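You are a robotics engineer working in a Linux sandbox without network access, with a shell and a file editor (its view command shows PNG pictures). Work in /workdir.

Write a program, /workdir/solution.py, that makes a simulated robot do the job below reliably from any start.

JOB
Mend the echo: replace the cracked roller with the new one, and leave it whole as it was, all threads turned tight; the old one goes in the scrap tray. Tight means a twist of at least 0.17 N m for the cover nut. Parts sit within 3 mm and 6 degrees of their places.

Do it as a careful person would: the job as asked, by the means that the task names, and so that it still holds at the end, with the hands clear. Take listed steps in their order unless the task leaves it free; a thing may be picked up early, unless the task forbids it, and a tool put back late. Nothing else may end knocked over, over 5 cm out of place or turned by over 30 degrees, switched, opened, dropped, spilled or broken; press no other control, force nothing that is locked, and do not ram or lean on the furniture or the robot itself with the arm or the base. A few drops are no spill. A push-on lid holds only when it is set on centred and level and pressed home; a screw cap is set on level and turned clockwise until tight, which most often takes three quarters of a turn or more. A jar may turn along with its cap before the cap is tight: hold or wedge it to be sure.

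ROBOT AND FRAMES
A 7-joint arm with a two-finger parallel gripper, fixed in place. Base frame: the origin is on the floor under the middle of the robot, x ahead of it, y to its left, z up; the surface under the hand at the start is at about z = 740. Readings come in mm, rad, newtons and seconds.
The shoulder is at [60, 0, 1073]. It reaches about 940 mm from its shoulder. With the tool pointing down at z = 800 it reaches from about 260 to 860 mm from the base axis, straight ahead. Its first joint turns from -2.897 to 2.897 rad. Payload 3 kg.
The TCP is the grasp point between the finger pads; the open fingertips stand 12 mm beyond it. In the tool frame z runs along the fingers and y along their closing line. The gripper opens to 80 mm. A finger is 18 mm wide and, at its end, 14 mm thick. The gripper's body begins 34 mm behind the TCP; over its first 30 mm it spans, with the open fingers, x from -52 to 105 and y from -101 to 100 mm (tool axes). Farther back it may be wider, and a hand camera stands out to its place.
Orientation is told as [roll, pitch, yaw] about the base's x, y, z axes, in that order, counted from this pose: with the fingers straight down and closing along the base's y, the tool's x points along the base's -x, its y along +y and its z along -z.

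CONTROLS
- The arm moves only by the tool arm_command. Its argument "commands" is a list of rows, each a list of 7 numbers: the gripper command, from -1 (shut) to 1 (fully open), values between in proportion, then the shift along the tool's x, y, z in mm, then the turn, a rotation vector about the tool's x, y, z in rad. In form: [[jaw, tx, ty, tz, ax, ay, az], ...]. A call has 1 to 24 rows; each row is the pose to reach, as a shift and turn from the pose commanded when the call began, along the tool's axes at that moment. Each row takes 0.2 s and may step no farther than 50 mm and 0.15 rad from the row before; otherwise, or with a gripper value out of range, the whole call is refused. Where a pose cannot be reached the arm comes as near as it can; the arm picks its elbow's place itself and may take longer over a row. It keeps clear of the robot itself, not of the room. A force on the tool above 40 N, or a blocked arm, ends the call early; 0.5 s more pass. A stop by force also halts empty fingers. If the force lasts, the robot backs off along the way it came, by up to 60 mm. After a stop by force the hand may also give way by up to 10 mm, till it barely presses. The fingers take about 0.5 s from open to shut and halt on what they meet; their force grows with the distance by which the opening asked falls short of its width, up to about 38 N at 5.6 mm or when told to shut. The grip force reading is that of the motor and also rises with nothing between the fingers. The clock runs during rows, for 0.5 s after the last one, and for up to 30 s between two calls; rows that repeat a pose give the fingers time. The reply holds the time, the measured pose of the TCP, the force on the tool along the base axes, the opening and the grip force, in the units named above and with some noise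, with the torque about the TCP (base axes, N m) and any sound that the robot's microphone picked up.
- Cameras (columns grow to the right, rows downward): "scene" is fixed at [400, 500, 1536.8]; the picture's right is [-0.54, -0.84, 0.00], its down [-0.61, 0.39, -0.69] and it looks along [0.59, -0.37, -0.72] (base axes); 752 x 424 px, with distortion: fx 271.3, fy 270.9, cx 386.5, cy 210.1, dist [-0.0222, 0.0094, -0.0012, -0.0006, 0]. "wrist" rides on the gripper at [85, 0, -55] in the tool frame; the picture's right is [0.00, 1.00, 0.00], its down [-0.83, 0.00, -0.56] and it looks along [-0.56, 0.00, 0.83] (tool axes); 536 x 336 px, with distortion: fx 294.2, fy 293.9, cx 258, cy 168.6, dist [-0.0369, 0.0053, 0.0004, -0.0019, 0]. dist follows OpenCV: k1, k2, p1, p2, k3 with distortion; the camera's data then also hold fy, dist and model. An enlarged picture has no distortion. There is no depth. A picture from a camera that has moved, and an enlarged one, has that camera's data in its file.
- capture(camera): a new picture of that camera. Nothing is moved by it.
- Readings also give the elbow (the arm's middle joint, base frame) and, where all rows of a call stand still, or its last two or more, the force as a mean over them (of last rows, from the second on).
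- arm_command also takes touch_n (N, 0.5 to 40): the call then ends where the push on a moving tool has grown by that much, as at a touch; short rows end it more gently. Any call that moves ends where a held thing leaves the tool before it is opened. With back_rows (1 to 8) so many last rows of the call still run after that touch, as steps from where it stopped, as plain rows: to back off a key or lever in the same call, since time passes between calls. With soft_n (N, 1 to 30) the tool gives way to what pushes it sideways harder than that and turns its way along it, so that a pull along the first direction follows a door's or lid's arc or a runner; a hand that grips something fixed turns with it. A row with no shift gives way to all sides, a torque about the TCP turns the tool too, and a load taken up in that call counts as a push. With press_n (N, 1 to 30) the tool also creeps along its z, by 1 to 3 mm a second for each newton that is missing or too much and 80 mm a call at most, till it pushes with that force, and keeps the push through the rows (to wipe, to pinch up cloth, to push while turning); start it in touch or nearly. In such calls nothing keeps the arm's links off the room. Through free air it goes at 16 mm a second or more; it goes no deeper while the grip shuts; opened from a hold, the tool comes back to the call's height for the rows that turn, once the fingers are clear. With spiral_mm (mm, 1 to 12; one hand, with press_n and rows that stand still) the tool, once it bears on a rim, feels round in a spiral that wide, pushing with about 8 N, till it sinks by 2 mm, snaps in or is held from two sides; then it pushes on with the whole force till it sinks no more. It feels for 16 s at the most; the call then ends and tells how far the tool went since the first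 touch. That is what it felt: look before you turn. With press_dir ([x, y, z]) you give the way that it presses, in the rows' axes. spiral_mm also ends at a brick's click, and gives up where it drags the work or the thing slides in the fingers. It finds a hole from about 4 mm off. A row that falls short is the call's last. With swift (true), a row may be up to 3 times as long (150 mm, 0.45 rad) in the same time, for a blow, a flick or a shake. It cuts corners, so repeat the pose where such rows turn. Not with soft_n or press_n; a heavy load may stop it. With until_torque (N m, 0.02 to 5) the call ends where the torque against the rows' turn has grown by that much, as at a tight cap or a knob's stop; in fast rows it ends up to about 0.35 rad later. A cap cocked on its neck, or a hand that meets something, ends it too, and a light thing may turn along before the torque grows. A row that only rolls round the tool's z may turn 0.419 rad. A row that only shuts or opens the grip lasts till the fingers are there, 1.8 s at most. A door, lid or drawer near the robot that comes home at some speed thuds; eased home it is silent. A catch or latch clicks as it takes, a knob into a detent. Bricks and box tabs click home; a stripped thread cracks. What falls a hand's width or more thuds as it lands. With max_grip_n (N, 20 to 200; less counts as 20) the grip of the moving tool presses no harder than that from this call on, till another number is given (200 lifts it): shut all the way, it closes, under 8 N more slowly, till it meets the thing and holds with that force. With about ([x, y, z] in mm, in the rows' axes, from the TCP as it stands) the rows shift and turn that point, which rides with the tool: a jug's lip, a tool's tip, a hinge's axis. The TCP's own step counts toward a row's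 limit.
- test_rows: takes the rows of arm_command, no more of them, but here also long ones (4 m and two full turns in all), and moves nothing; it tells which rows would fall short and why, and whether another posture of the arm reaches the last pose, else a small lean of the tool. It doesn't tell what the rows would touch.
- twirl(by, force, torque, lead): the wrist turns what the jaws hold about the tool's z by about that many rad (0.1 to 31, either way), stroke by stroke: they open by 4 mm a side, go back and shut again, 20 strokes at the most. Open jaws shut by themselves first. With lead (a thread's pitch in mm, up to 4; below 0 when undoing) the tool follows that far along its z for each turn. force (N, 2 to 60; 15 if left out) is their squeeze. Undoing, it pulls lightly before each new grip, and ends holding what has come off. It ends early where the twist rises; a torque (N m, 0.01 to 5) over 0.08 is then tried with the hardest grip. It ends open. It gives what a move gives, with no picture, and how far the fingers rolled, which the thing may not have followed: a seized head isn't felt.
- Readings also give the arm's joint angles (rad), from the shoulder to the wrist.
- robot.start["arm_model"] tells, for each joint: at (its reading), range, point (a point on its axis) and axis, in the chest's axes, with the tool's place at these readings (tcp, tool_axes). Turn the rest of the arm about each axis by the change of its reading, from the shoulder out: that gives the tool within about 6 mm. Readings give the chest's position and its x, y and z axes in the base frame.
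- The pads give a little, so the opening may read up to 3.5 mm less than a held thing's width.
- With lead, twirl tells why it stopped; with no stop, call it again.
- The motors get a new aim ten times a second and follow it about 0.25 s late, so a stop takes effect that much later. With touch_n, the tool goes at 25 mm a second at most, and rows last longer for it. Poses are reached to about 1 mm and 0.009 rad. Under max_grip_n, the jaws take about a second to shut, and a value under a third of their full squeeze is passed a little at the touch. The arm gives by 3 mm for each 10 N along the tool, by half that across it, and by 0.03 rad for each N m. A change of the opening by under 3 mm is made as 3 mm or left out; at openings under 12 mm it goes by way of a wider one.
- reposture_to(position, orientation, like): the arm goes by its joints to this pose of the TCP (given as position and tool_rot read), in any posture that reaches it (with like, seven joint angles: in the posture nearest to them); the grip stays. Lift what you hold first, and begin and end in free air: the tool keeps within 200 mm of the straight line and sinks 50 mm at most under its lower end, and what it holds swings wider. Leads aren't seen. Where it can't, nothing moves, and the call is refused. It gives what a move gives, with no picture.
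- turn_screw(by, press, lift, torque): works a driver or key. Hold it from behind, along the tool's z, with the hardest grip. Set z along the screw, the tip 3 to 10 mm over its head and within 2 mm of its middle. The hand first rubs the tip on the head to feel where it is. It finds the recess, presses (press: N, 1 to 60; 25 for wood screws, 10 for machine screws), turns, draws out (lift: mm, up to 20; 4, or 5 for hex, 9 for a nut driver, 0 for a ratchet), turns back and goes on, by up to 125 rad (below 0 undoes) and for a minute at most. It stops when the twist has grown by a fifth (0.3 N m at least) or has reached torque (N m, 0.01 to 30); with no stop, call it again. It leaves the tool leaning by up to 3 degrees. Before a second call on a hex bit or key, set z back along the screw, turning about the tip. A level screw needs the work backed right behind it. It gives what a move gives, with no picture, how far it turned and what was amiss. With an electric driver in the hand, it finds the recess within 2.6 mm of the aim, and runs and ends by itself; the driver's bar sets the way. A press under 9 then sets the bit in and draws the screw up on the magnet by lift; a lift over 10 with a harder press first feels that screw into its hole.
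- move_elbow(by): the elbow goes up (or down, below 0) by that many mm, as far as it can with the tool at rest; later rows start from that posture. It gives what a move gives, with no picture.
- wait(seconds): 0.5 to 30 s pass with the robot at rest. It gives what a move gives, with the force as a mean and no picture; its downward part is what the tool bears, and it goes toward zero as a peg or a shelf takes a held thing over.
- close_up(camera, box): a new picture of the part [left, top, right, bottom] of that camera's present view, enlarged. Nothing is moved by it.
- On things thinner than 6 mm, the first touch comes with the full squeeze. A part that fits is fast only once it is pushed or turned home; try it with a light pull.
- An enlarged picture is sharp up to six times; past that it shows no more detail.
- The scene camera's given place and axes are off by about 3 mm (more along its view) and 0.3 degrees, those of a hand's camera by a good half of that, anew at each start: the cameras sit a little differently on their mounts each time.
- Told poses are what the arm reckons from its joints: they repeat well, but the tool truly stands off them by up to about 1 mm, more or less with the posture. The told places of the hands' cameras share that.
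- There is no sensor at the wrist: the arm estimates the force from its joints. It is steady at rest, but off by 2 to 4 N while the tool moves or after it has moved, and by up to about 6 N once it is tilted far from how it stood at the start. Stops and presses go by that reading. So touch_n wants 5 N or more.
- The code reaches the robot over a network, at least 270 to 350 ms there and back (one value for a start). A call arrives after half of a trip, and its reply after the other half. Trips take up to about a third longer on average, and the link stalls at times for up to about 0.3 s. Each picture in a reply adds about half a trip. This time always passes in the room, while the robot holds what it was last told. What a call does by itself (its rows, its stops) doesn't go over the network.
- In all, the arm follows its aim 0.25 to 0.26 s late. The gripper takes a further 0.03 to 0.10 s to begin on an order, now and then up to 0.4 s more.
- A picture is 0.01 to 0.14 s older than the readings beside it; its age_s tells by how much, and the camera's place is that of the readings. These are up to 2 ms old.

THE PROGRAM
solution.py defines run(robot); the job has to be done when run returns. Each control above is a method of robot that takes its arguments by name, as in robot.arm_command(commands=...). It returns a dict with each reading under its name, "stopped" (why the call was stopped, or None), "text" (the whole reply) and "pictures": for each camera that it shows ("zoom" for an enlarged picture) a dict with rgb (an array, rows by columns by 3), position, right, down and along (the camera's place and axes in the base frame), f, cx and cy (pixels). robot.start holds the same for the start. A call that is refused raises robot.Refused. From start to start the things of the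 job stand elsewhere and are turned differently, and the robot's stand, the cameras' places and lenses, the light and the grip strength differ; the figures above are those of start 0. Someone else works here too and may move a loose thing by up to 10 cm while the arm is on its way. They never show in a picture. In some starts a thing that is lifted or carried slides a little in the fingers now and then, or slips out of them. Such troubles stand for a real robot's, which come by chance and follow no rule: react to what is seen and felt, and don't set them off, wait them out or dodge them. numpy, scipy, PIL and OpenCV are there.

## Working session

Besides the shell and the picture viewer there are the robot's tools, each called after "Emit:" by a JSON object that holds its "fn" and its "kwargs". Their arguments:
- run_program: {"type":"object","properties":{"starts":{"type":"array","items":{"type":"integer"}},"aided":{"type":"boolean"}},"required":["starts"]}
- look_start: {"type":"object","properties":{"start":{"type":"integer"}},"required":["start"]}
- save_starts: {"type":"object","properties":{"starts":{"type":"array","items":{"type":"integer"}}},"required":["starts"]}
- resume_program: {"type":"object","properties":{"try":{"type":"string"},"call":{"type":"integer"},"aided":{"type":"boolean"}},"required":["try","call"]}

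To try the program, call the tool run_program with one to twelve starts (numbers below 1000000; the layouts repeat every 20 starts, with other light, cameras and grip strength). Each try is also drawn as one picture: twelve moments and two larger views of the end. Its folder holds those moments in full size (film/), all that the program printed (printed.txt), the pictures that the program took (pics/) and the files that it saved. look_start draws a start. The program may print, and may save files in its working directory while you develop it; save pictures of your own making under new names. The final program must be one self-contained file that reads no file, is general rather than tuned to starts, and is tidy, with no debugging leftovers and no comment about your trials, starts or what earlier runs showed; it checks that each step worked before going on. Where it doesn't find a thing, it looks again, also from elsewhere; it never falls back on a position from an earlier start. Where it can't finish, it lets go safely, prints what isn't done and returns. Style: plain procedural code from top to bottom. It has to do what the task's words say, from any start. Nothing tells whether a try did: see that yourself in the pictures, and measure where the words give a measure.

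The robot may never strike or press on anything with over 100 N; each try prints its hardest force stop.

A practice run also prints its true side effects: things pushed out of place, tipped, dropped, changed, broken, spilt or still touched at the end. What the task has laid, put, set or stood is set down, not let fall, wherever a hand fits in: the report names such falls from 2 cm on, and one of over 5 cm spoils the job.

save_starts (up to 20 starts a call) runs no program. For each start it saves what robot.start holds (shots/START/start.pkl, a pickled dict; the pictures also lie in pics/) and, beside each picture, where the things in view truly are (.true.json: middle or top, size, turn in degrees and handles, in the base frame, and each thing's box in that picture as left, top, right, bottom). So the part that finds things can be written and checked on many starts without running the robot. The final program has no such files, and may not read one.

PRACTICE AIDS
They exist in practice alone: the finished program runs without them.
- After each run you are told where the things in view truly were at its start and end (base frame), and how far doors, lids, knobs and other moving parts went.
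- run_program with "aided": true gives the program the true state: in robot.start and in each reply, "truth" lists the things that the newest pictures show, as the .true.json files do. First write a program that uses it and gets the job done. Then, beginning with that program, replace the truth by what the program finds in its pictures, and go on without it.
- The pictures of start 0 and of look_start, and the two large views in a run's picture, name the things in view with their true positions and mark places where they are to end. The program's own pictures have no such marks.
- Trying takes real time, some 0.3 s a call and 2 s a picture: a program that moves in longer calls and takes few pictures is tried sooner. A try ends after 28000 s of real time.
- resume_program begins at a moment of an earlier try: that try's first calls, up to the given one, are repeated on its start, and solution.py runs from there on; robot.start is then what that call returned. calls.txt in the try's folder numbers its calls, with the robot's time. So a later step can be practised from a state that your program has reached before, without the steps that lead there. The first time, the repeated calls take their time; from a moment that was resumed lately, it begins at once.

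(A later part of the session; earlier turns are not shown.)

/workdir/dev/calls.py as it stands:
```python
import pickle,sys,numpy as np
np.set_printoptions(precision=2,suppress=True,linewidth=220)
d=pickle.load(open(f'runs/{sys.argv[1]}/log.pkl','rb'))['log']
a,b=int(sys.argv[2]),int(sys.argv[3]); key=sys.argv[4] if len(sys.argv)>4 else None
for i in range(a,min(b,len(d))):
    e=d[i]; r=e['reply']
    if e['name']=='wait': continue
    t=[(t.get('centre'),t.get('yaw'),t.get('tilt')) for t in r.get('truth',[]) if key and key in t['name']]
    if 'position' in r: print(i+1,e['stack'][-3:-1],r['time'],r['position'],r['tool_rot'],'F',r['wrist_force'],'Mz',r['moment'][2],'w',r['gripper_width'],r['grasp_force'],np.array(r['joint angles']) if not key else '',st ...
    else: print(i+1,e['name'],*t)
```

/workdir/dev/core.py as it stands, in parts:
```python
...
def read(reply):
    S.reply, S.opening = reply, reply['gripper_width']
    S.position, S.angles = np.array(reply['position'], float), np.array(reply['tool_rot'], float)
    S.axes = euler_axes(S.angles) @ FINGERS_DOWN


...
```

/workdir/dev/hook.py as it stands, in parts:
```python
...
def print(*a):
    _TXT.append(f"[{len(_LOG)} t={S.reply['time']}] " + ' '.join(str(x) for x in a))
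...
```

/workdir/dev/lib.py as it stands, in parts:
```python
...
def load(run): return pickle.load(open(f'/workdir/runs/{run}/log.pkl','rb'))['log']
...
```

Emit:
{"fn": "run_program", "kwargs": {"starts": [53,54,55,56,58,59,61,63], "aided": true}}

```text
start 53: the program ran to its end; ended at 1142 s after 508 calls; force stops 0; side effects: none; picture: runs/031_start53/film.png
truly, at the start (base frame, mm): tape echo middle [586.0, 143.0, 794.0], turned -37.0 degrees; new roller middle [434.0, 279.0, 747.0], turned 34.0 degrees; head cover middle [574.0, 127.0, 826.0], turned -37.0 degrees; cover nut middle [496.0, 187.0, 844.0], turned -37.0 degrees; cover nut middle [652.0, 68.0, 844.0], turned -37.0 degrees; scrap tray top [765.0, 20.0, 744.0], turned 148.0 degrees; caddy middle [293.0, 363.0, 766.0], turned -45.0 degrees; head cleaner bottle middle [269.0, 573.0, 780.0], turned -45.0 degrees; duster middle [127.0, 560.0, 756.0], its own corners [[36.0, 632.0, 742.0], [56.0, 527.0, 741.0], [134.0, 435.0, 741.0], [180.0, 603.0, 741.0]], 29% lying open
truly, at the end (base frame, mm): tape echo middle [584.0, 142.0, 794.0], turned -37.0 degrees; head cover middle [573.0, 126.0, 826.0], turned -37.0 degrees; cover nut middle [495.0, 185.0, 844.0], turned -68.0 degrees; cover nut middle [651.0, 67.0, 844.0], turned -59.0 degrees; cracked roller middle [768.0, 21.0, 751.0], turned 58.0 degrees; scrap tray top [765.0, 20.0, 744.0], turned 148.0 degrees; scrap tray middle [765.0, 20.0, 753.0], turned 148.0 degrees; echo leaflet middle [824.0, 280.0, 873.0], turned -52.0 degrees
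[505 t=1137.8] The new roller is in, the echo is closed and the cracked roller is in the scrap tray.

start 54: the program ran to its end; ended at 850 s after 262 calls; force stops 0; side effects: none; picture: runs/031_start54/film.png
truly, at the start (base frame, mm): tape echo middle [586.0, 262.0, 794.0], turned -36.0 degrees; new roller middle [451.0, 146.0, 747.0], turned -24.0 degrees; head cover middle [574.0, 246.0, 826.0], turned -36.0 degrees; cover nut middle [495.0, 304.0, 844.0], turned -36.0 degrees; cover nut middle [653.0, 188.0, 844.0], turned -36.0 degrees; scrap tray top [774.0, 109.0, 744.0], turned -79.0 degrees; caddy middle [328.0, 399.0, 766.0], turned -45.0 degrees; head cleaner bottle middle [304.0, 608.0, 780.0], turned -45.0 degrees; duster middle [163.0, 595.0, 756.0], its own corners [[71.0, 667.0, 742.0], [91.0, 563.0, 741.0], [169.0, 470.0, 741.0], [215.0, 638.0, 741.0]], 29% lying open; swab tube middle [223.0, 696.0, 780.0], turned -45.0 degrees; caddy leaflet middle [561.0, 731.0, 873.0], turned -45.0 degrees; dust brush middle [180.0, 739.0, 776.0], turned -45.0 degrees
truly, at the end (base frame, mm): tape echo middle [585.0, 261.0, 794.0], turned -37.0 degrees; new roller middle [451.0, 146.0, 747.0], turned -24.0 degrees; head cover middle [545.0, 94.0, 750.0], turned -51.0 degrees; roller cap middle [603.0, 224.0, 825.0], turned -37.0 degrees; cover nut middle [569.0, 315.0, 809.0], turned -123.0 degrees; cover nut middle [648.0, 258.0, 809.0], turned 68.0 degrees; cracked roller middle [603.0, 224.0, 811.0], turned -37.0 degrees; scrap tray top [774.0, 109.0, 744.0], turned -79.0 degrees; echo leaflet middle [867.0, 323.0, 873.0], turned -38.0 degrees; scrap tray middle [774.0, 109.0, 753.0], turned -79.0 degrees
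[259 t=816.0] Not done: the head cover was not found. Not in place: cover nut, cover nut, head cover, cracked roller, new roller

start 55: the program ran to its end; ended at 1397 s after 584 calls; force stops 0; side effects: none; picture: runs/031_start55/film.png
truly, at the start (base frame, mm): tape echo middle [465.0, 279.0, 794.0], turned -33.0 degrees; new roller middle [457.0, 21.0, 747.0], turned 147.0 degrees; head cover middle [454.0, 262.0, 826.0], turned -33.0 degrees; cover nut middle [372.0, 316.0, 844.0], turned -33.0 degrees; cover nut middle [536.0, 209.0, 844.0], turned -33.0 degrees; scrap tray top [577.0, 42.0, 744.0], turned -28.0 degrees; caddy middle [222.0, 434.0, 766.0], turned -45.0 degrees; head cleaner bottle middle [198.0, 643.0, 780.0], turned -45.0 degrees
truly, at the end (base frame, mm): tape echo middle [464.0, 277.0, 794.0], turned -33.0 degrees; new roller middle [483.0, 241.0, 811.0], turned 177.0 degrees; head cover middle [453.0, 262.0, 826.0], turned -33.0 degrees; cover nut middle [371.0, 315.0, 844.0], turned 170.0 degrees; cover nut middle [535.0, 207.0, 844.0], turned -25.0 degrees; cracked roller middle [580.0, 46.0, 751.0], turned -73.0 degrees; scrap tray top [577.0, 42.0, 744.0], turned -28.0 degrees; scrap tray middle [577.0, 42.0, 753.0], turned -28.0 degrees
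[581 t=1393.2] The new roller is in, the echo is closed and the cracked roller is in the scrap tray.

start 56: the program ran to its end; ended at 892 s after 276 calls; force stops 0; side effects: none; picture: runs/031_start56/film.png
truly, at the start (base frame, mm): tape echo middle [546.0, 460.0, 794.0], turned -9.0 degrees; new roller middle [311.0, 418.0, 747.0], turned -81.0 degrees; head cover middle [543.0, 440.0, 826.0], turned -9.0 degrees; cover nut middle [446.0, 456.0, 844.0], turned -9.0 degrees; cover nut middle [640.0, 425.0, 844.0], turned -9.0 degrees; scrap tray top [424.0, 238.0, 744.0], turned -75.0 degrees; scrap tray middle [424.0, 238.0, 753.0], turned -75.0 degrees
truly, at the end (base frame, mm): tape echo middle [546.0, 459.0, 794.0], turned -9.0 degrees; new roller middle [311.0, 418.0, 747.0], turned -81.0 degrees; head cover middle [555.0, 319.0, 750.0], turned -10.0 degrees; roller cap middle [578.0, 434.0, 825.0], turned -9.0 degrees; cover nut middle [506.0, 498.0, 809.0], turned -83.0 degrees; cover nut middle [602.0, 484.0, 809.0], turned -71.0 degrees; cracked roller middle [578.0, 434.0, 811.0], turned -9.0 degrees; scrap tray top [424.0, 238.0, 744.0], turned -75.0 degrees; echo leaflet middle [780.0, 582.0, 873.0], turned -45.0 degrees; scrap tray middle [424.0, 238.0, 753.0], turned -75.0 degrees
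[273 t=857.6] Not done: the head cover was not found. Not in place: cover nut, cover nut, head cover, cracked roller, new roller

start 58: the program ran to its end; ended at 1251 s after 536 calls; force stops 0; side effects: none; picture: runs/031_start58/film.png
truly, at the start (base frame, mm): tape echo middle [542.0, 448.0, 794.0], turned -47.0 degrees; new roller middle [369.0, 410.0, 747.0], turned 36.0 degrees; head cover middle [528.0, 435.0, 826.0], turned -47.0 degrees; cover nut middle [461.0, 506.0, 844.0], turned -47.0 degrees; cover nut middle [595.0, 363.0, 844.0], turned -47.0 degrees; scrap tray top [656.0, 134.0, 744.0], turned 25.0 degrees; scrap tray middle [656.0, 134.0, 753.0], turned 25.0 degrees
truly, at the end (base frame, mm): tape echo middle [541.0, 447.0, 794.0], turned -47.0 degrees; head cover middle [527.0, 435.0, 826.0], turned -47.0 degrees; cover nut middle [460.0, 506.0, 844.0], turned -95.0 degrees; cover nut middle [594.0, 363.0, 844.0], turned 72.0 degrees; cracked roller middle [659.0, 135.0, 751.0], turned 175.0 degrees; scrap tray top [656.0, 134.0, 744.0], turned 25.0 degrees; scrap tray middle [656.0, 134.0, 753.0], turned 25.0 degrees
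[533 t=1247.1] The new roller is in, the echo is closed and the cracked roller is in the scrap tray.

start 59: the program ran to its end; ended at 919 s after 432 calls; force stops 0; side effects: none; picture: runs/031_start59/film.png
truly, at the start (base frame, mm): tape echo middle [743.0, 233.0, 794.0], turned -50.0 degrees; new roller middle [454.0, 199.0, 747.0], turned 30.0 degrees; head cover middle [728.0, 220.0, 826.0], turned -50.0 degrees; cover nut middle [666.0, 296.0, 844.0], turned -50.0 degrees; cover nut middle [791.0, 145.0, 844.0], turned -50.0 degrees; scrap tray top [580.0, 93.0, 744.0], turned 106.0 degrees; caddy middle [293.0, 434.0, 766.0], turned -45.0 degrees; head cleaner bottle middle [269.0, 643.0, 780.0], turned -45.0 degrees; duster middle [127.0, 630.0, 756.0], its own corners [[36.0, 703.0, 742.0], [56.0, 598.0, 741.0], [134.0, 506.0, 741.0], [180.0, 674.0, 741.0]], 29% lying open; caddy leaflet middle [526.0, 766.0, 873.0], turned -45.0 degrees
truly, at the end (base frame, mm): tape echo middle [742.0, 232.0, 794.0], turned -50.0 degrees; new roller middle [750.0, 191.0, 811.0], turned 23.0 degrees; head cover middle [727.0, 220.0, 826.0], turned -50.0 degrees; cover nut middle [664.0, 295.0, 844.0], turned 83.0 degrees; cover nut middle [790.0, 144.0, 844.0], turned -86.0 degrees; cracked roller middle [582.0, 99.0, 751.0], turned -29.0 degrees; scrap tray top [580.0, 93.0, 744.0], turned 106.0 degrees; scrap tray middle [580.0, 93.0, 753.0], turned 106.0 degrees
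[429 t=915.2] The new roller is in, the echo is closed and the cracked roller is in the scrap tray.

start 61: the program ran to its end; ended at 2486 s after 799 calls; force stops 0; side effects: none; picture: runs/031_start61/film.png
truly, at the start (base frame, mm): tape echo middle [631.0, 260.0, 794.0], turned -34.0 degrees; new roller middle [574.0, 113.0, 747.0], turned -79.0 degrees; head cover middle [620.0, 244.0, 826.0], turned -34.0 degrees; cover nut middle [539.0, 299.0, 844.0], turned -34.0 degrees; cover nut middle [701.0, 189.0, 844.0], turned -34.0 degrees; cracked roller middle [650.0, 224.0, 811.0], turned -34.0 degrees; scrap tray top [799.0, 99.0, 744.0], turned -45.0 degrees
truly, at the end (base frame, mm): tape echo middle [630.0, 260.0, 794.0], turned -34.0 degrees; new roller middle [649.0, 223.0, 811.0], turned -72.0 degrees; head cover middle [538.0, 487.0, 750.0], turned -44.0 degrees; roller cap middle [649.0, 223.0, 825.0], turned -151.0 degrees; cover nut middle [599.0, -30.0, 747.0], turned 110.0 degrees; cover nut middle [692.0, 259.0, 809.0], turned 72.0 degrees; cracked roller middle [810.0, 94.0, 751.0], turned -120.0 degrees; scrap tray top [799.0, 99.0, 744.0], turned -45.0 degrees; echo leaflet middle [894.0, 401.0, 873.0], turned -46.0 degrees; caddy leaflet middle [526.0, 766.0, 873.0], turned -45.0 degrees
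[796 t=2474.3] Not done: the head cover was not found. Not in place: cover nut, cover nut, head cover

start 63: the program ran to its end; ended at 1168 s after 519 calls; force stops 0; side effects: none; picture: runs/031_start63/film.png
truly, at the start (base frame, mm): tape echo middle [528.0, 130.0, 794.0], turned -52.0 degrees; new roller middle [676.0, 237.0, 747.0], turned 88.0 degrees; head cover middle [512.0, 118.0, 826.0], turned -52.0 degrees; cover nut middle [452.0, 195.0, 844.0], turned -52.0 degrees; cover nut middle [573.0, 41.0, 844.0], turned -52.0 degrees; cracked roller middle [535.0, 90.0, 811.0], turned -52.0 degrees; scrap tray top [799.0, 99.0, 744.0], turned -45.0 degrees
truly, at the end (base frame, mm): tape echo middle [525.0, 129.0, 794.0], turned -52.0 degrees; head cover middle [510.0, 116.0, 826.0], turned -52.0 degrees; cover nut middle [449.0, 194.0, 844.0], turned 113.0 degrees; cover nut middle [570.0, 40.0, 844.0], turned 97.0 degrees; cracked roller middle [801.0, 103.0, 751.0], turned -60.0 degrees; scrap tray top [799.0, 99.0, 744.0], turned -45.0 degrees; scrap tray middle [799.0, 99.0, 753.0], turned -45.0 degrees; echo leaflet middle [821.0, 387.0, 873.0], turned -40.0 degrees
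[516 t=1164.0] The new roller is in, the echo is closed and the cracked roller is in the scrap tray.
```

```bash
cd /workdir; python3 dev/drops.py 031_start53 031_start54 031_start55 031_start56 031_start58 031_start61 031_start63; for r in 54 56; do echo == $r; grep -B3 -A14 "INJECT head" runs/031_start$r/log.txt | cut -c1-230; done; echo == 61;  grep -A8 "INJECT head" runs/031_start61/log.txt | cut -c1-230
```

```text
start53 138 head cover from [ 11. -43. 878.] to [ -1. -24. 826.] tilt 0
start53 292 head cover from [ 114. -200.  750.] to [ 178. -174.  750.] tilt 0
start54 142 head cover from [ 111. -129.  833.] to [  67. -163.  750.] tilt 180
start55 72 cover nut from [-45.  27. 851.] to [-56.  14. 809.] tilt 0
start55 140 cover nut from [ 53.  29. 851.] to [ 52.  28. 809.] tilt 0
start55 219 roller cap from [ 25.  -8. 844.] to [ 36. -26. 826.] tilt 0
start55 278 cracked roller from [ 36. -24. 851.] to [ 36. -26. 811.] tilt 0
start55 386 head cover from [262.  13. 789.] to [262.  13. 750.] tilt 0
start56 138 head cover from [ 50. -95. 854.] to [  32. -142.  750.] tilt 180
start58 195 cracked roller from [151. -70. 820.] to [154. -67. 747.] tilt 180
start58 256 new roller from [ -76. -142.  810.] to [ -91. -157.  747.] tilt 0
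start58 291 new roller from [ -90. -157.  747.] to [ -48. -212.  747.] tilt 0
start61 68 cover nut from [-72.   1. 866.] to [-88.   5. 814.] tilt 88
start61 282 cover nut from [-71.   1. 866.] to [-90.   5. 814.] tilt 90
start61 300 cover nut from [-71.   1. 866.] to [-90.   5. 814.] tilt 90
start61 357 roller cap from [ 25.  -7. 844.] to [ 60. -33. 808.] tilt 180
start61 417 cracked roller from [ 36. -25. 850.] to [ 36. -25. 811.] tilt 0
start61 506 roller cap from [ -72. -246.  763.] to [ -41. -227.  746.] tilt 180
start61 541 roller cap from [ -45. -249.  762.] to [ -28. -240.  746.] tilt 0
start61 669 head cover from [-204.  131.  750.] to [-205.  131.  750.] tilt 0
start63 147 head cover from [  0. -25. 862.] to [  0. -26. 826.] tilt 0
start63 206 roller cap from [  4.  27. 819.] to [ 10.  26. 808.] tilt 0
start63 350 cover nut from [-46.  29. 851.] to [-47.  29. 809.] tilt 0
== 54
[129 t=293.1]   choose_grasp head cover 2.5 [0.  0.  5.5] 2.06 0.0 50 49.5
[131 t=307.6]   check_echo [-0.05 -0.65 -0.27]
[136 t=316.5]   choose_place head cover 19.1 [621.28 -10.56 755.3 ] 2.05 -0.01
[136 t=316.5]    INJECT head cover 9 16
[137 t=324.0] Trying again: the head cover slipped out of the fingers
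[142 t=330.2]   check_echo [ 0.08 -0.15  0.01]
[152 t=352.3]   likeliest head cover 120 | 0.38 [538. 103. 758.] 1.0 | 0.34 [550.  83. 750.] 1.0 | 0.30 [642. 127. 807.] 0.8 | 0.29 [562.  99. 750.] 1.0 | 0.26 [562.  99. 773.] 1.0
[156 t=391.1]   likeliest head cover 16
[156 t=391.1]   best_pose head cover 0.33 [543.17  95.91 745.33] [  5.51  -7.39 -12.61] tilt 10
[160 t=405.9]   likeliest head cover 16
[160 t=405.9]   best_pose head cover 0.33 [538.29  99.44 748.23] [-11.36  16.14  -1.77] tilt 5
[165 t=422.1]   likeliest head cover 16
[165 t=422.1]   best_pose head cover 0.21 [647.83 132.88 806.78] [6.18 5.58 0.  ] tilt 34
[169 t=437.8]   likeliest head cover 16
[169 t=437.8]   best_pose head cover 0.35 [543.81  95.25 745.56] [-17.84  -4.05  -4.44] tilt 12
[173 t=452.3]   likeliest head cover 16
[173 t=452.3]   best_pose head cover 0.31 [544.48  94.23 745.16] [-17.17  -5.07 -28.03] tilt 7
[183 t=482.1]   likeliest head cover 120 | 0.36 [521. 101. 758.] 1.0 | 0.26 [521.  81. 750.] 1.0 | 0.21 [501. 113. 758.] 1.0 | 0.19 [505.  69. 758.] 1.0 | 0.19 [525. 121. 766.] 1.0
== 56
[125 t=281.6]   choose_grasp head cover 1.9 [0.  0.  5.5] -0.89 0.0 50 49.5
[127 t=291.7]   check_echo [ 0.2  -0.5  -0.11]
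[132 t=300.8]   choose_place head cover 15.2 [637.8 247.4 755.7] -0.42 0.0
[132 t=300.8]    INJECT head cover 6 14
[133 t=307.9] Trying again: the head cover slipped out of the fingers
[138 t=315.2]   check_echo [-0.07  0.1   0.05]
[148 t=335.9]   likeliest head cover 120 | 0.41 [560. 319. 750.] 1.0 | 0.35 [688. 415. 831.] 0.8 | 0.35 [700. 431. 810.] 0.8 | 0.35 [668. 407. 845.] 0.8 | 0.34 [672. 455. 821.] 0.8
[152 t=374.6]   likeliest head cover 16
[152 t=374.6]   best_pose head cover 0.36 [548.8  318.4  744.74] [-10.91  -0.55  -5.26] tilt 3
[157 t=391.1]   likeliest head cover 16
[157 t=391.1]   best_pose head cover 0.18 [699.64 426.91 803.07] [ 11.94  11.96 -27.86] tilt 29
[161 t=406.5]   likeliest head cover 16
[161 t=406.5]   best_pose head cover 0.17 [702.25 431.78 815.42] [2.54 0.83 5.82] tilt 29
[166 t=421.9]   likeliest head cover 16
[166 t=421.9]   best_pose head cover 0.22 [651.76 397.13 845.52] [-15.94  -9.82   0.7 ] tilt 23
[170 t=436.2]   likeliest head cover 16
[170 t=436.2]   best_pose head cover 0.27 [667.59 469.01 815.47] [-4.11 14.06 -5.21] tilt 11
[180 t=465.5]   likeliest head cover 120 | 0.36 [536. 316. 750.] 1.0 | 0.26 [536. 340. 750.] 1.0 | 0.23 [496. 364. 791.] 1.0 | 0.22 [532. 300. 766.] 1.0 | 0.22 [464. 304. 780.] 0.9
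== 61
[276 t=905.8]    INJECT head cover 15 18
[277 t=914.6] Trying again: the head cover slipped out of the fingers
[282 t=921.4]   check_echo [-0.08  0.36  0.06]
[292 t=943.6]   likeliest head cover 120 | 0.62 [538. 486. 750.] 1.0 | 0.36 [530. 478. 770.] 1.0 | 0.27 [410. 470. 750.] 1.0 | 0.26 [550. 502. 750.] 1.0 | 0.24 [522. 470. 750.] 1.0
[296 t=982.5]   likeliest head cover 16
[296 t=982.5]   best_pose head cover 0.69 [539.25 486.77 750.  ] [1.24 1.01 0.  ] tilt 0
[300 t=997.5]   likeliest head cover 16
[300 t=997.5]   best_pose head cover 0.73 [538.94 486.89 750.  ] [-0.31  0.12  0.  ] tilt 0
[311 t=1029.1]   check_echo [ 0.22 -0.17 -0.01]
```

View /workdir/pics/a.png

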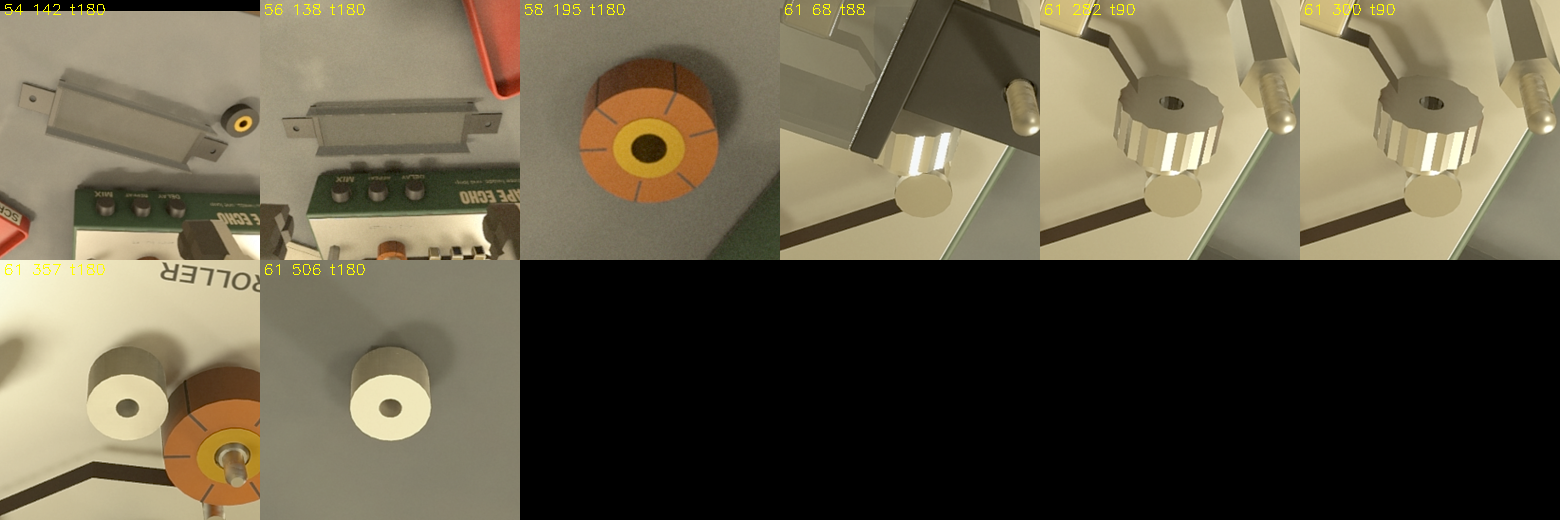

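```bash
cd /workdir && grep -n "head cover" runs/031_start61/log.txt | sed -n '8,40p' | cut -c1-200; python3 - <<'EOF'
import pickle,glob,os,collections,numpy as np
slips=collections.Counter(); n=0; carries=collections.Counter()
for p in sorted(glob.glob('runs/0*')):
    if not os.path.exists(p+'/log.txt'): continue
    L=open(p+'/log.txt').read().split('\n')
    if len(L)<30: continue
    n+=1; out=[]
    for i,l in enumerate(L):
        if 'left the tool' in l and 'carry' in l or ('left the tool' in l and 'stroke' not in l):
            inj=any('INJECT' in x for x in L[max(0,i-2):i])
            nxt=next((x for x in L[i:i+3] if 'Trying' in x or 'slip' in x),'')
            if not inj: out.append((l.split('!!')[-1].split()[0][-40:],nxt.split(':')[-1][:22])); slips[nxt.split(':')[-1][:22]]+=1
    if out: print(os.path.basename(p),out)
print(n,slips)
EOF
```

```text
64:[277 t=914.6] Trying again: the head cover slipped out of the fingers
66:[292 t=943.6]   likeliest head cover 120 | 0.62 [538. 486. 750.] 1.0 | 0.36 [530. 478. 770.] 1.0 | 0.27 [410. 470. 750.] 1.0 | 0.26 [550. 502. 750.] 1.0 | 0.24 [522. 470. 750.] 1.0
67:[296 t=982.5]   likeliest head cover 16
68:[296 t=982.5]   best_pose head cover 0.69 [539.25 486.77 750.  ] [1.24 1.01 0.  ] tilt 0
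69:[300 t=997.5]   likeliest head cover 16
70:[300 t=997.5]   best_pose head cover 0.73 [538.94 486.89 750.  ] [-0.31  0.12  0.  ] tilt 0
86:[357 t=1162.8]   likeliest head cover 16
87:[357 t=1162.8]   best_pose head cover 0.73 [539.24 486.86 750.  ] [ 0.3  -0.03  0.  ] tilt 0
103:[417 t=1328.4]   likeliest head cover 16
104:[417 t=1328.4]   best_pose head cover 0.73 [539.14 486.69 750.  ] [-0.1  -0.17  0.  ] tilt 0
141:[581 t=1757.9]   likeliest head cover 16
142:[581 t=1757.9]   best_pose head cover 0.74 [539.3  486.46 750.  ] [ 0.16 -0.22  0.  ] tilt 0
143:[581 t=1757.9]   choose_grasp head cover 31.0 [0.  0.  5.5] 1.59 0.2 50 49.5
151:[595 t=1783.3]   likeliest head cover 16
152:[595 t=1783.3]   best_pose head cover 0.71 [539.42 486.08 750.  ] [0.12 0.   0.  ] tilt 0
154:[599 t=1795.8]   likeliest head cover 16
155:[599 t=1795.8]   best_pose head cover 0.71 [539.25 486.39 750.  ] [-0.18  0.31  0.  ] tilt 0
156:[599 t=1795.8]   choose_grasp head cover 61.0 [0.  0.  5.5] 1.59 0.2 50 49.5
164:[613 t=1822.3]   likeliest head cover 16
165:[613 t=1822.3]   best_pose head cover 0.72 [539.31 486.51 750.  ] [-0.15  0.21  0.  ] tilt 0
167:[617 t=1835.2]   likeliest head cover 16
168:[617 t=1835.2]   best_pose head cover 0.72 [539.13 486.34 750.  ] [-0.18 -0.18  0.  ] tilt 0
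169:[617 t=1835.2]   choose_grasp head cover 77.5 [0. 0. 7.] 1.59 0.45 50 49.5
177:[632 t=1862.3]   likeliest head cover 16
178:[632 t=1862.3]   best_pose head cover 0.71 [539.12 486.43 750.  ] [-0.09  0.01  0.  ] tilt 0
180:[636 t=1874.5]   likeliest head cover 16
181:[636 t=1874.5]   best_pose head cover 0.71 [539.07 486.41 750.  ] [-0.06 -0.03  0.  ] tilt 0
182:[636 t=1874.5]   choose_grasp head cover 91.0 [0.  0.  5.5] 1.59 0.2 50 49.5
190:[650 t=1899.8]   likeliest head cover 16
191:[650 t=1899.8]   best_pose head cover 0.72 [539.31 486.18 750.  ] [ 0.2  -0.34  0.  ] tilt 0
193:[654 t=1912.4]   likeliest head cover 16
194:[654 t=1912.4]   best_pose head cover 0.72 [539.25 486.45 750.  ] [-0.05  0.27  0.  ] tilt 0
195:[654 t=1912.4]   choose_grasp head cover 107.5 [0. 0. 7.] 1.59 0.45 50 49.5
017_start51 [('take_nut_off>rise>move>send', '')]
019_start51 [('ing>set_aside>set_down>carry>follow>send', ' the cover nut slipped'), ('bring>grasp>rise>move>follow>send', ' the cover nut slipped')]
022_start104 [('bring>fit>carry>follow>send', ' the cover nut slipped'), ('fit>set_aside>set_down>carry>follow>send', ' the cover nut slipped')]
022_start106 [('bring>fit>carry>follow>send', ' the cover nut slipped')]
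63 Counter({' the cover nut slipped': 5, '': 1})
```

```bash
cd /workdir && sed -n 143,152p runs/031_start61/log.txt | cut -c1-220; python3 dev/calls.py 031_start61 580 592 zz | cut -c1-220; grep -l "slipped\|left the tool\|lost" runs/*/printed.txt runs/*/log.txt 2>/dev/null | wc -l; for f in runs/0*/printed.txt; do r=$(dirname $f); if [ ! -f $r/log.txt ]; then grep -H -i "slip\|left the" $f | head -3 | cut -c1-160; fi; done; for r in runs/00* runs/01[0-8]*; do [ -f $r/log.txt ] && grep -H -i "slip\|left the" $r/log.txt | head -3 | cut -c1-160; done
```

```text
[581 t=1757.9]   choose_grasp head cover 31.0 [0.  0.  5.5] 1.59 0.2 50 49.5
[582 t=1757.9]    !! put_cover_on>bring>grasp>aim_at>look_at>travel>move>follow>send None None [521.3, 451.8, 901.3] REACH
[584 t=1767.4]    !! put_cover_on>bring>grasp>travel>move>follow>send None None [522.5, 451.0, 901.0] REACH
[585 t=1769.3]    !! put_cover_on>bring>grasp>lower_round>move>follow>send None None [523.5, 450.6, 900.1] REACH
[586 t=1770.3]    !! put_cover_on>bring>grasp>lower_round>move>follow>send None None [524.4, 450.3, 898.1] REACH
[586 t=1771.4] Trying again: the fingers met something on their way down
[591 t=1778.1]   check_echo [ 0.04 -0.21  0.03]
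[594 t=1781.0]    !! put_cover_on>bring>take_stock>find>locate>look_at>travel>move>follow>send None None [521.5, 449.9, 900.2] REACH
[595 t=1783.3]   likeliest head cover 16
[595 t=1783.3]   best_pose head cover 0.71 [539.42 486.08 750.  ] [0.12 0.   0.  ] tilt 0
581 capture
582 ['move', 'follow'] 1767.4 [521.3, 451.8, 901.3] [0.0, -0.005, 1.028] F [-3.1, -2.0, -1.2] Mz -0.09 w 59.0 0.2   
583 capture
584 ['move', 'follow'] 1769.3 [522.5, 451.0, 901.0] [0.0, -0.005, 1.035] F [-3.1, -1.6, -1.3] Mz -0.08 w 59.0 0.1   
585 ['move', 'follow'] 1770.3 [523.5, 450.6, 900.1] [0.0, -0.005, 1.044] F [-2.0, -1.7, -1.6] Mz 0.05 w 59.0 0.1   
586 ['move', 'follow'] 1771.4 [524.4, 450.3, 898.1] [0.0, -0.005, 1.061] F [-2.4, -0.6, -1.1] Mz 0.03 w 59.0 0.1   
587 ['back_off', 'set_grip'] 1773.0 [524.4, 450.3, 898.2] [0.0, -0.005, 1.061] F [-2.3, -0.5, -1.1] Mz 0.02 w 69.0 0.1   
588 ['move', 'follow'] 1774.1 [524.2, 450.1, 900.4] [0.0, -0.005, 1.061] F [-1.5, 1.0, -1.1] Mz -0.07 w 69.0 0.2   
589 ['move', 'follow'] 1775.5 [525.0, 449.3, 991.8] [0.0, -0.006, 1.063] F [-0.6, 0.3, -0.3] Mz -0.03 w 69.0 0.1   
590 ['move', 'follow'] 1778.1 [606.5, 187.7, 991.4] [0.007, 0.002, 1.227] F [0.4, 0.7, -0.2] Mz 0.09 w 80.1 0.1   
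591 capture
592 ['move', 'follow'] 1781.0 [539.9, 434.3, 899.6] [-0.004, 0.0, 1.59] F [-0.1, 0.1, -1.6] Mz -0.02 w 80.1 0.1   
28
runs/017_start44/log.txt:[55 t=127.5]    !! take_nut_off>park>set_down>move>send stopped in row 1: the held thing left the tool; the commanded pose is now the m
runs/017_start44/log.txt:[109 t=251.7]    !! park>set_down>travel>move>send stopped in row 11: the held thing left the tool; the commanded pose is now the measu
runs/017_start46/log.txt:[54 t=123.9]    !! take_nut_off>park>set_down>travel>move>send stopped in row 6: the held thing left the tool; the commanded pose is no
runs/017_start49/log.txt:[107 t=238.4]    !! park>set_down>travel>move>send stopped in row 4: the held thing left the tool; the commanded pose is now the measur
runs/017_start51/log.txt:[90 t=214.4]    !! take_nut_off>rise>move>send stopped in row 1: the held thing left the tool; the commanded pose is now the measured o
```

```bash
cd /workdir && python3 dev/calls.py 031_start61 560 602 | cut -c1-220; python3 - <<'EOF'
import pickle
d=pickle.load(open('runs/031_start61/log.pkl','rb'))
print(d['log'][581]['reply']['text']); print([j['range'] for j in d['start']['arm_model']['joints']] if 'joints' in d['start']['arm_model'] else d['start']['arm_model'])
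EOF
```

```text
561 ['move', 'follow'] 1724.5 [477.1, 80.5, 754.9] [0.002, 0.0, 0.576] F [-1.6, -1.1, 1.0] Mz -0.07 w 27.4 0.1 [ 2.46 -0.57 -2.47  2.49 -1.1   0.39  0.41]  
562 ['bring', 'grasp'] 1726.2 [477.1, 80.5, 755.0] [0.002, 0.0, 0.576] F [-1.6, -1.0, 1.0] Mz -0.08 w 16.8 27.2 [ 2.46 -0.57 -2.47  2.49 -1.1   0.39  0.41]  
563 ['move', 'follow'] 1727.6 [476.8, 81.0, 769.5] [0.002, 0.0, 0.576] F [-2.3, -1.2, -0.9] Mz -0.02 w 16.8 27.4 [ 2.37 -0.56 -2.37  2.51 -1.09  0.43  0.39]  
564 ['carry', 'follow'] 1731.1 [648.5, 222.9, 853.6] [-0.007, 0.002, 0.974] F [-0.7, 0.4, -0.9] Mz 0.02 w 16.8 27.6 [ 2.65 -0.84 -2.19  1.85 -0.87  0.93 -0.09]  
565 capture
566 close_up
567 ['move', 'follow'] 1733.7 [649.8, 222.3, 849.1] [0.004, -0.003, 0.973] F [-2.3, 0.6, -2.3] Mz -0.02 w 16.8 27.7 [ 2.65 -0.85 -2.19  1.85 -0.87  0.92 -0.09]  
568 ['move', 'follow'] 1734.7 [649.8, 222.8, 844.4] [0.005, -0.005, 0.973] F [-1.6, -0.1, -1.3] Mz -0.13 w 16.8 27.7 [ 2.66 -0.86 -2.2   1.85 -0.88  0.92 -0.09]  
569 ['move', 'follow'] 1736.0 [649.0, 222.3, 838.5] [-0.005, 0.002, 0.974] F [0.1, 1.4, -2.7] Mz -0.1 w 16.8 27.4 [ 2.67 -0.87 -2.21  1.85 -0.9   0.91 -0.08]  
570 ['move', 'follow'] 1737.9 [649.2, 222.6, 834.6] [-0.005, 0.003, 0.974] F [-0.5, -0.3, -0.9] Mz -0.01 w 16.8 27.4 [ 2.67 -0.87 -2.21  1.84 -0.9   0.91 -0.07] stopped in row 5:  
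571 ['fit', 'slide_on'] 1742.5 [649.3, 222.9, 833.2] [0.0, 0.005, 0.967] F [-1.1, 0.2, -1.3] Mz 0.0 w 16.8 26.9 [ 2.67 -0.88 -2.21  1.84 -0.91  0.92 -0.07] stopped in row 4:  snap
572 ['let_go', 'set_grip'] 1743.8 [649.3, 222.9, 833.2] [-0.002, 0.003, 0.969] F [-1.6, -0.2, -0.9] Mz 0.03 w 26.9 0.0 [ 2.67 -0.88 -2.21  1.84 -0.91  0.92 -0.07]  
573 ['move', 'follow'] 1745.0 [649.7, 222.7, 900.0] [-0.002, 0.003, 0.967] F [0.6, -0.9, -1.7] Mz -0.14 w 26.9 0.0 [ 2.59 -0.79 -2.09  1.85 -0.82  1.01 -0.11]  
574 ['move', 'follow'] 1746.2 [648.4, 220.3, 900.1] [-0.002, 0.003, 1.161] F [-2.2, -1.5, -1.6] Mz -0.16 w 80.1 0.0 [ 2.57 -0.81 -2.06  1.85 -0.85  1.02 -0.29]  
575 close_up
576 ['move', 'follow'] 1750.0 [647.0, 223.7, 900.6] [-0.002, 0.0, -0.34] F [-1.2, 0.8, -1.1] Mz -0.11 w 80.1 0.0 [ 2.66 -0.71 -2.19  1.87 -0.72  0.95  1.15]  
577 close_up
578 ['move', 'follow'] 1754.6 [540.5, 433.3, 900.8] [0.0, -0.002, 1.599] F [-2.9, 0.7, -1.6] Mz -0.14 w 80.1 0.1 [ 2.86 -1.16 -1.8   1.74 -1.18  1.29 -0.24]  
579 capture
580 ['move', 'follow'] 1757.9 [514.3, 453.3, 900.4] [0.0, -0.005, 0.904] F [-1.9, 0.3, -2.2] Mz 0.0 w 80.1 0.1 [ 2.86 -1.47 -1.57  1.76 -1.48  1.55  0.57]  
581 capture
582 ['move', 'follow'] 1767.4 [521.3, 451.8, 901.3] [0.0, -0.005, 1.028] F [-3.1, -2.0, -1.2] Mz -0.09 w 59.0 0.2 [ 2.86 -1.42 -1.6   1.74 -1.43  1.51  0.42]  
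583 capture
584 ['move', 'follow'] 1769.3 [522.5, 451.0, 901.0] [0.0, -0.005, 1.035] F [-3.1, -1.6, -1.3] Mz -0.08 w 59.0 0.1 [ 2.86 -1.42 -1.6   1.74 -1.43  1.51  0.41]  
585 ['move', 'follow'] 1770.3 [523.5, 450.6, 900.1] [0.0, -0.005, 1.044] F [-2.0, -1.7, -1.6] Mz 0.05 w 59.0 0.1 [ 2.86 -1.42 -1.61  1.74 -1.43  1.51  0.4 ]  
586 ['move', 'follow'] 1771.4 [524.4, 450.3, 898.1] [0.0, -0.005, 1.061] F [-2.4, -0.6, -1.1] Mz 0.03 w 59.0 0.1 [ 2.86 -1.42 -1.61  1.74 -1.43  1.51  0.38]  
587 ['back_off', 'set_grip'] 1773.0 [524.4, 450.3, 898.2] [0.0, -0.005, 1.061] F [-2.3, -0.5, -1.1] Mz 0.02 w 69.0 0.1 [ 2.86 -1.42 -1.61  1.74 -1.43  1.51  0.38]  
588 ['move', 'follow'] 1774.1 [524.2, 450.1, 900.4] [0.0, -0.005, 1.061] F [-1.5, 1.0, -1.1] Mz -0.07 w 69.0 0.2 [ 2.86 -1.42 -1.61  1.74 -1.43  1.51  0.38]  
589 ['move', 'follow'] 1775.5 [525.0, 449.3, 991.8] [0.0, -0.006, 1.063] F [-0.6, 0.3, -0.3] Mz -0.03 w 69.0 0.1 [ 2.86 -1.19 -1.58  1.69 -1.2   1.51  0.33]  
590 ['move', 'follow'] 1778.1 [606.5, 187.7, 991.4] [0.007, 0.002, 1.227] F [0.4, 0.7, -0.2] Mz 0.09 w 80.1 0.1 [ 2.23 -1.25 -1.46  1.95 -1.23  1.55 -0.17]  
591 capture
592 ['move', 'follow'] 1781.0 [539.9, 434.3, 899.6] [-0.004, 0.0, 1.59] F [-0.1, 0.1, -1.6] Mz -0.02 w 80.1 0.1 [ 2.83 -1.33 -1.67  1.74 -1.35  1.44 -0.19]  
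593 capture
594 ['move', 'follow'] 1783.3 [521.5, 449.9, 900.2] [-0.002, 0.0, 1.022] F [-0.4, -1.7, -1.5] Mz -0.07 w 80.1 0.1 [ 2.86 -1.42 -1.6   1.74 -1.43  1.51  0.43]  
595 capture
596 ['move', 'follow'] 1793.5 [540.8, 432.8, 900.0] [0.0, 0.0, 1.601] F [-0.2, 0.6, -3.0] Mz 0.02 w 80.1 0.0 [ 2.82 -1.44 -1.59  1.73 -1.44  1.53 -0.19]  
597 capture
598 ['move', 'follow'] 1795.8 [520.3, 450.2, 900.0] [-0.001, 0.0, 1.018] F [-1.6, -0.7, -0.6] Mz -0.03 w 80.1 0.1 [ 2.86 -1.43 -1.6   1.74 -1.44  1.52  0.44]  
599 capture
600 ['move', 'follow'] 1805.5 [528.0, 448.2, 901.0] [0.0, 0.0, 1.138] F [-0.3, -0.4, -2.3] Mz -0.02 w 59.2 0.1 [ 2.86 -1.42 -1.6   1.73 -1.43  1.52  0.3 ]  
601 capture
602 ['move', 'follow'] 1807.3 [528.0, 448.2, 900.9] [0.0, 0.0, 1.147] F [-1.2, -0.6, -1.5] Mz -0.03 w 59.2 0.1 [ 2.86 -1.45 -1.59  1.73 -1.45  1.54  0.29]  
time: 1767.4
position: [521.3, 451.8, 901.3]
tool_rot: [0.0, -0.005, 1.028]
wrist_force: [-3.1, -2.0, -1.2]
moment: [0.02, -0.15, -0.09]
gripper_width: 59.0
grasp_force: 0.2
joint angles: [2.859, -1.419, -1.604, 1.74, -1.429, 1.51, 0.424]
elbow: [383.0, -7.9, 1118.2]
out of reach, approached as far as the arm can: row 2 (row 2: joint 1 at its end (1 is at the shoulder); short by 5.0 mm and 0.122 rad)
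joints allow a turn about the tool's z of: [1.571, -4.014]
chest position: [-0.0, 0.1, 1073.1]
chest axes: [[1.0, 0.0, 0.0], [0.0, 1.0, 0.0], [0.0, 0.0, 1.0]]
{'at': [-0.35832, -0.60825, -0.03526, 2.48081, -0.02147, 1.26903, -0.38048], 'range': [[-2.86234, 2.86234], [-1.72788, 1.72788], [-2.86234, 2.86234], [0.10472, 3.03687], [-2.86234, 2.86234], [-0.57596, 3.12414], [-3.64774, 2.07694]], 'point': [[60.0, 0.0, 0.0], [60.0, 0.0, 0.0], [-109.1, 63.3, 259.3], [-46.7, 36.9, 306.4], [315.7, -110.2, 271.0], [315.7, -110.2, 271.0], [397.4, -142.9, 164.0]], 'axis': [[0.0, 0.0, 1.0], [0.3507, 0.9365, 0.0], [-0.5351, 0.2004, 0.8207], [0.3776, 0.9258, 0.0201], [0.8863, -0.355, -0.2974], [0.3717, 0.9284, -0.0005], [-0.0004, -0.0003, -1.0]], 'slides': [False, False, False, False, False, False, False], 'tcp': [397.3, -143.0, 64.0], 'tool_axes': [[-1.0, 0.0004, 0.0004], [0.0004, 1.0, -0.0003], [-0.0004, -0.0003, -1.0]]}
```

```bash
cd /workdir && cat > dev/t32.py <<'EOF'
import pickle,glob,os,sys,numpy as np
np.set_printoptions(precision=2,suppress=True,linewidth=220)
for p in sorted(sum((glob.glob('/workdir/runs/'+a) for a in sys.argv[1:]),[])):
    d=pickle.load(open(p+'/log.pkl','rb'))['log']; R=[e['reply'] for e in d if 'joint angles' in e['reply']]
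    q=np.array([r['joint angles'] for r in R]); el=np.array([r['elbow'] for r in R]); pos=np.array([r['position'] for r in R])
    az=np.arctan2(pos[:,1],pos[:,0]-60); side=-(el[:,0]-60)*np.sin(az)+el[:,1]*np.cos(az)
    k=np.linspace(0,len(q)-1,8).astype(int)
    print(os.path.basename(p),'q1',q[:,0].min(),q[:,0].max(),'q3',q[:,2].min(),q[:,2].max(),'q7',q[:,6].min(),q[:,6].max(),'elbow z',el[:,2].min(),'side',side[k].round().astype(int),'reach',sum('out of reach' in r['text'] for r in R), 'rep',sum(e['name'] in ('reposture_to','move_elbow') for e in d))
EOF
python3 dev/t32.py '02[23]_*' '031_*'
```

```text
022_start100 q1 -0.195 0.71 q3 -0.124 0.73 q7 -2.229 1.339 elbow z 1214.9 side [  1 -36 -41 -31   5 -10 -91 -22] reach 0 rep 0
022_start101 q1 -0.117 1.122 q3 -0.56 0.471 q7 -2.407 1.613 elbow z 1130.1 side [  4  11   0  63  30  18 -63 -20] reach 0 rep 0
022_start102 q1 -0.901 0.876 q3 -0.515 1.04 q7 -2.562 1.468 elbow z 1163.2 side [   1   20    7   -7  -78 -124 -132  -72] reach 0 rep 0
022_start103 q1 -0.768 0.611 q3 -0.405 0.887 q7 -2.988 1.37 elbow z 1153.0 side [ -9 -36 -37  12  12 -29 -78 -68] reach 0 rep 0
022_start104 q1 -0.953 0.457 q3 -0.237 0.988 q7 -3.096 1.869 elbow z 1172.2 side [   1   21  -54   -2  -45  -68 -130  -92] reach 0 rep 0
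022_start105 q1 -0.161 1.264 q3 -0.744 0.712 q7 -3.149 1.812 elbow z 1096.1 side [  2  34  -8 -58  -8 -41  22   8] reach 0 rep 0
022_start106 q1 0.007 1.538 q3 -1.244 0.611 q7 -2.468 1.709 elbow z 1214.2 side [  6  29  17  38  23 -52 -81 -16] reach 0 rep 0
022_start107 q1 -1.71 0.857 q3 -0.506 2.039 q7 -2.944 1.794 elbow z 1198.0 side [ -1   1   3  21   3  74 140 170] reach 0 rep 0
022_start108 q1 -0.201 1.007 q3 -0.398 0.534 q7 -2.321 1.262 elbow z 1152.0 side [  3  38 -45  -6   1 -73 -68 -22] reach 0 rep 0
022_start109 q1 -0.696 0.941 q3 -0.497 0.86 q7 -2.508 1.365 elbow z 1113.9 side [  1  -2 -13 -15   4  -7 -85 -28] reach 0 rep 0
022_start110 q1 -0.85 0.883 q3 -0.597 1.038 q7 -2.52 1.489 elbow z 1156.9 side [   0   -5  -33  -33  -74  -23 -150  -87] reach 0 rep 0
022_start111 q1 -0.845 0.7 q3 -0.213 1.258 q7 -2.435 1.634 elbow z 1233.0 side [   5   -4  -33  -22   17  -59 -138  -61] reach 0 rep 0
023_start105 q1 -0.187 0.836 q3 -0.251 0.716 q7 -2.299 1.332 elbow z 1095.9 side [  2 -50 -25  -2 -27 -85 -79 -27] reach 0 rep 0
023_start112 q1 -0.379 0.897 q3 -0.152 0.761 q7 -2.222 1.367 elbow z 1125.2 side [  1 -19 -29 -64 -79 -20 -94 -37] reach 0 rep 0
023_start113 q1 -0.805 0.576 q3 -0.264 1.112 q7 -2.402 1.592 elbow z 1190.0 side [   2  -11  -25  -71  -59  -23 -135  -64] reach 0 rep 0
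023_start114 q1 -0.351 0.864 q3 -0.34 0.798 q7 -2.361 1.356 elbow z 1157.9 side [  3   1  -7   8 -29 -75 -85 -33] reach 0 rep 0
023_start115 q1 -0.716 0.841 q3 -0.471 1.136 q7 -2.442 1.511 elbow z 1235.9 side [   3  -22  -32   38  -12  -54 -151   25] reach 0 rep 0
023_start116 q1 0.363 1.391 q3 -0.62 0.34 q7 -2.389 1.15 elbow z 1211.9 side [  5  23  11  39  46 -31 -39 -26] reach 0 rep 0
023_start117 q1 -1.429 1.545 q3 0.023 2.505 q7 -2.393 1.927 elbow z 1127.1 side [   0   -1  -37  -73 -123  -19   85   92] reach 0 rep 0
023_start118 q1 -0.239 1.148 q3 -0.22 0.784 q7 -2.213 1.377 elbow z 1233.1 side [ -8 -75   6 -61   9 -23 -12  -4] reach 0 rep 0
023_start119 q1 -0.127 0.714 q3 -0.305 0.572 q7 -2.29 1.267 elbow z 1154.8 side [  2  35 -11  -8 -64 -78 -58   1] reach 0 rep 0
031_start53 q1 -0.435 1.721 q3 -1.297 0.559 q7 -2.604 1.686 elbow z 1196.0 side [ 21 127 -13  21  13   4 -72 -22] reach 0 rep 0
031_start54 q1 -0.255 1.162 q3 -0.641 0.194 q7 -2.447 1.737 elbow z 1155.1 side [  4  50  39 -11   4   2  20  38] reach 0 rep 0
031_start55 q1 -0.258 2.398 q3 -1.981 0.649 q7 -2.601 1.728 elbow z 1211.1 side [ 13   9   9   1 131   1 -59   2] reach 0 rep 0
031_start56 q1 -0.005 1.075 q3 -0.274 0.707 q7 -2.389 1.78 elbow z 1129.0 side [  2 -51  17 -48   5   5  23  16] reach 0 rep 0
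031_start58 q1 -0.246 0.988 q3 -0.119 0.84 q7 -2.232 1.808 elbow z 1222.0 side [  1 -70   6  -3 -33   1 -77  -3] reach 0 rep 0
031_start59 q1 -0.08 0.841 q3 -0.524 0.641 q7 -2.763 1.232 elbow z 1160.1 side [   5  -29    6    2 -101  -70   23   -1] reach 0 rep 0
031_start61 q1 -0.302 2.862 q3 -2.471 0.887 q7 -2.944 2.075 elbow z 1088.9 side [  -2   30  -65   23   33    3 -228   -8] reach 47 rep 0
031_start63 q1 -2.431 0.857 q3 -0.375 2.456 q7 -3.018 1.74 elbow z 1154.9 side [-18  -9  -9  20 -62 -25 197 113] reach 0 rep 0
```

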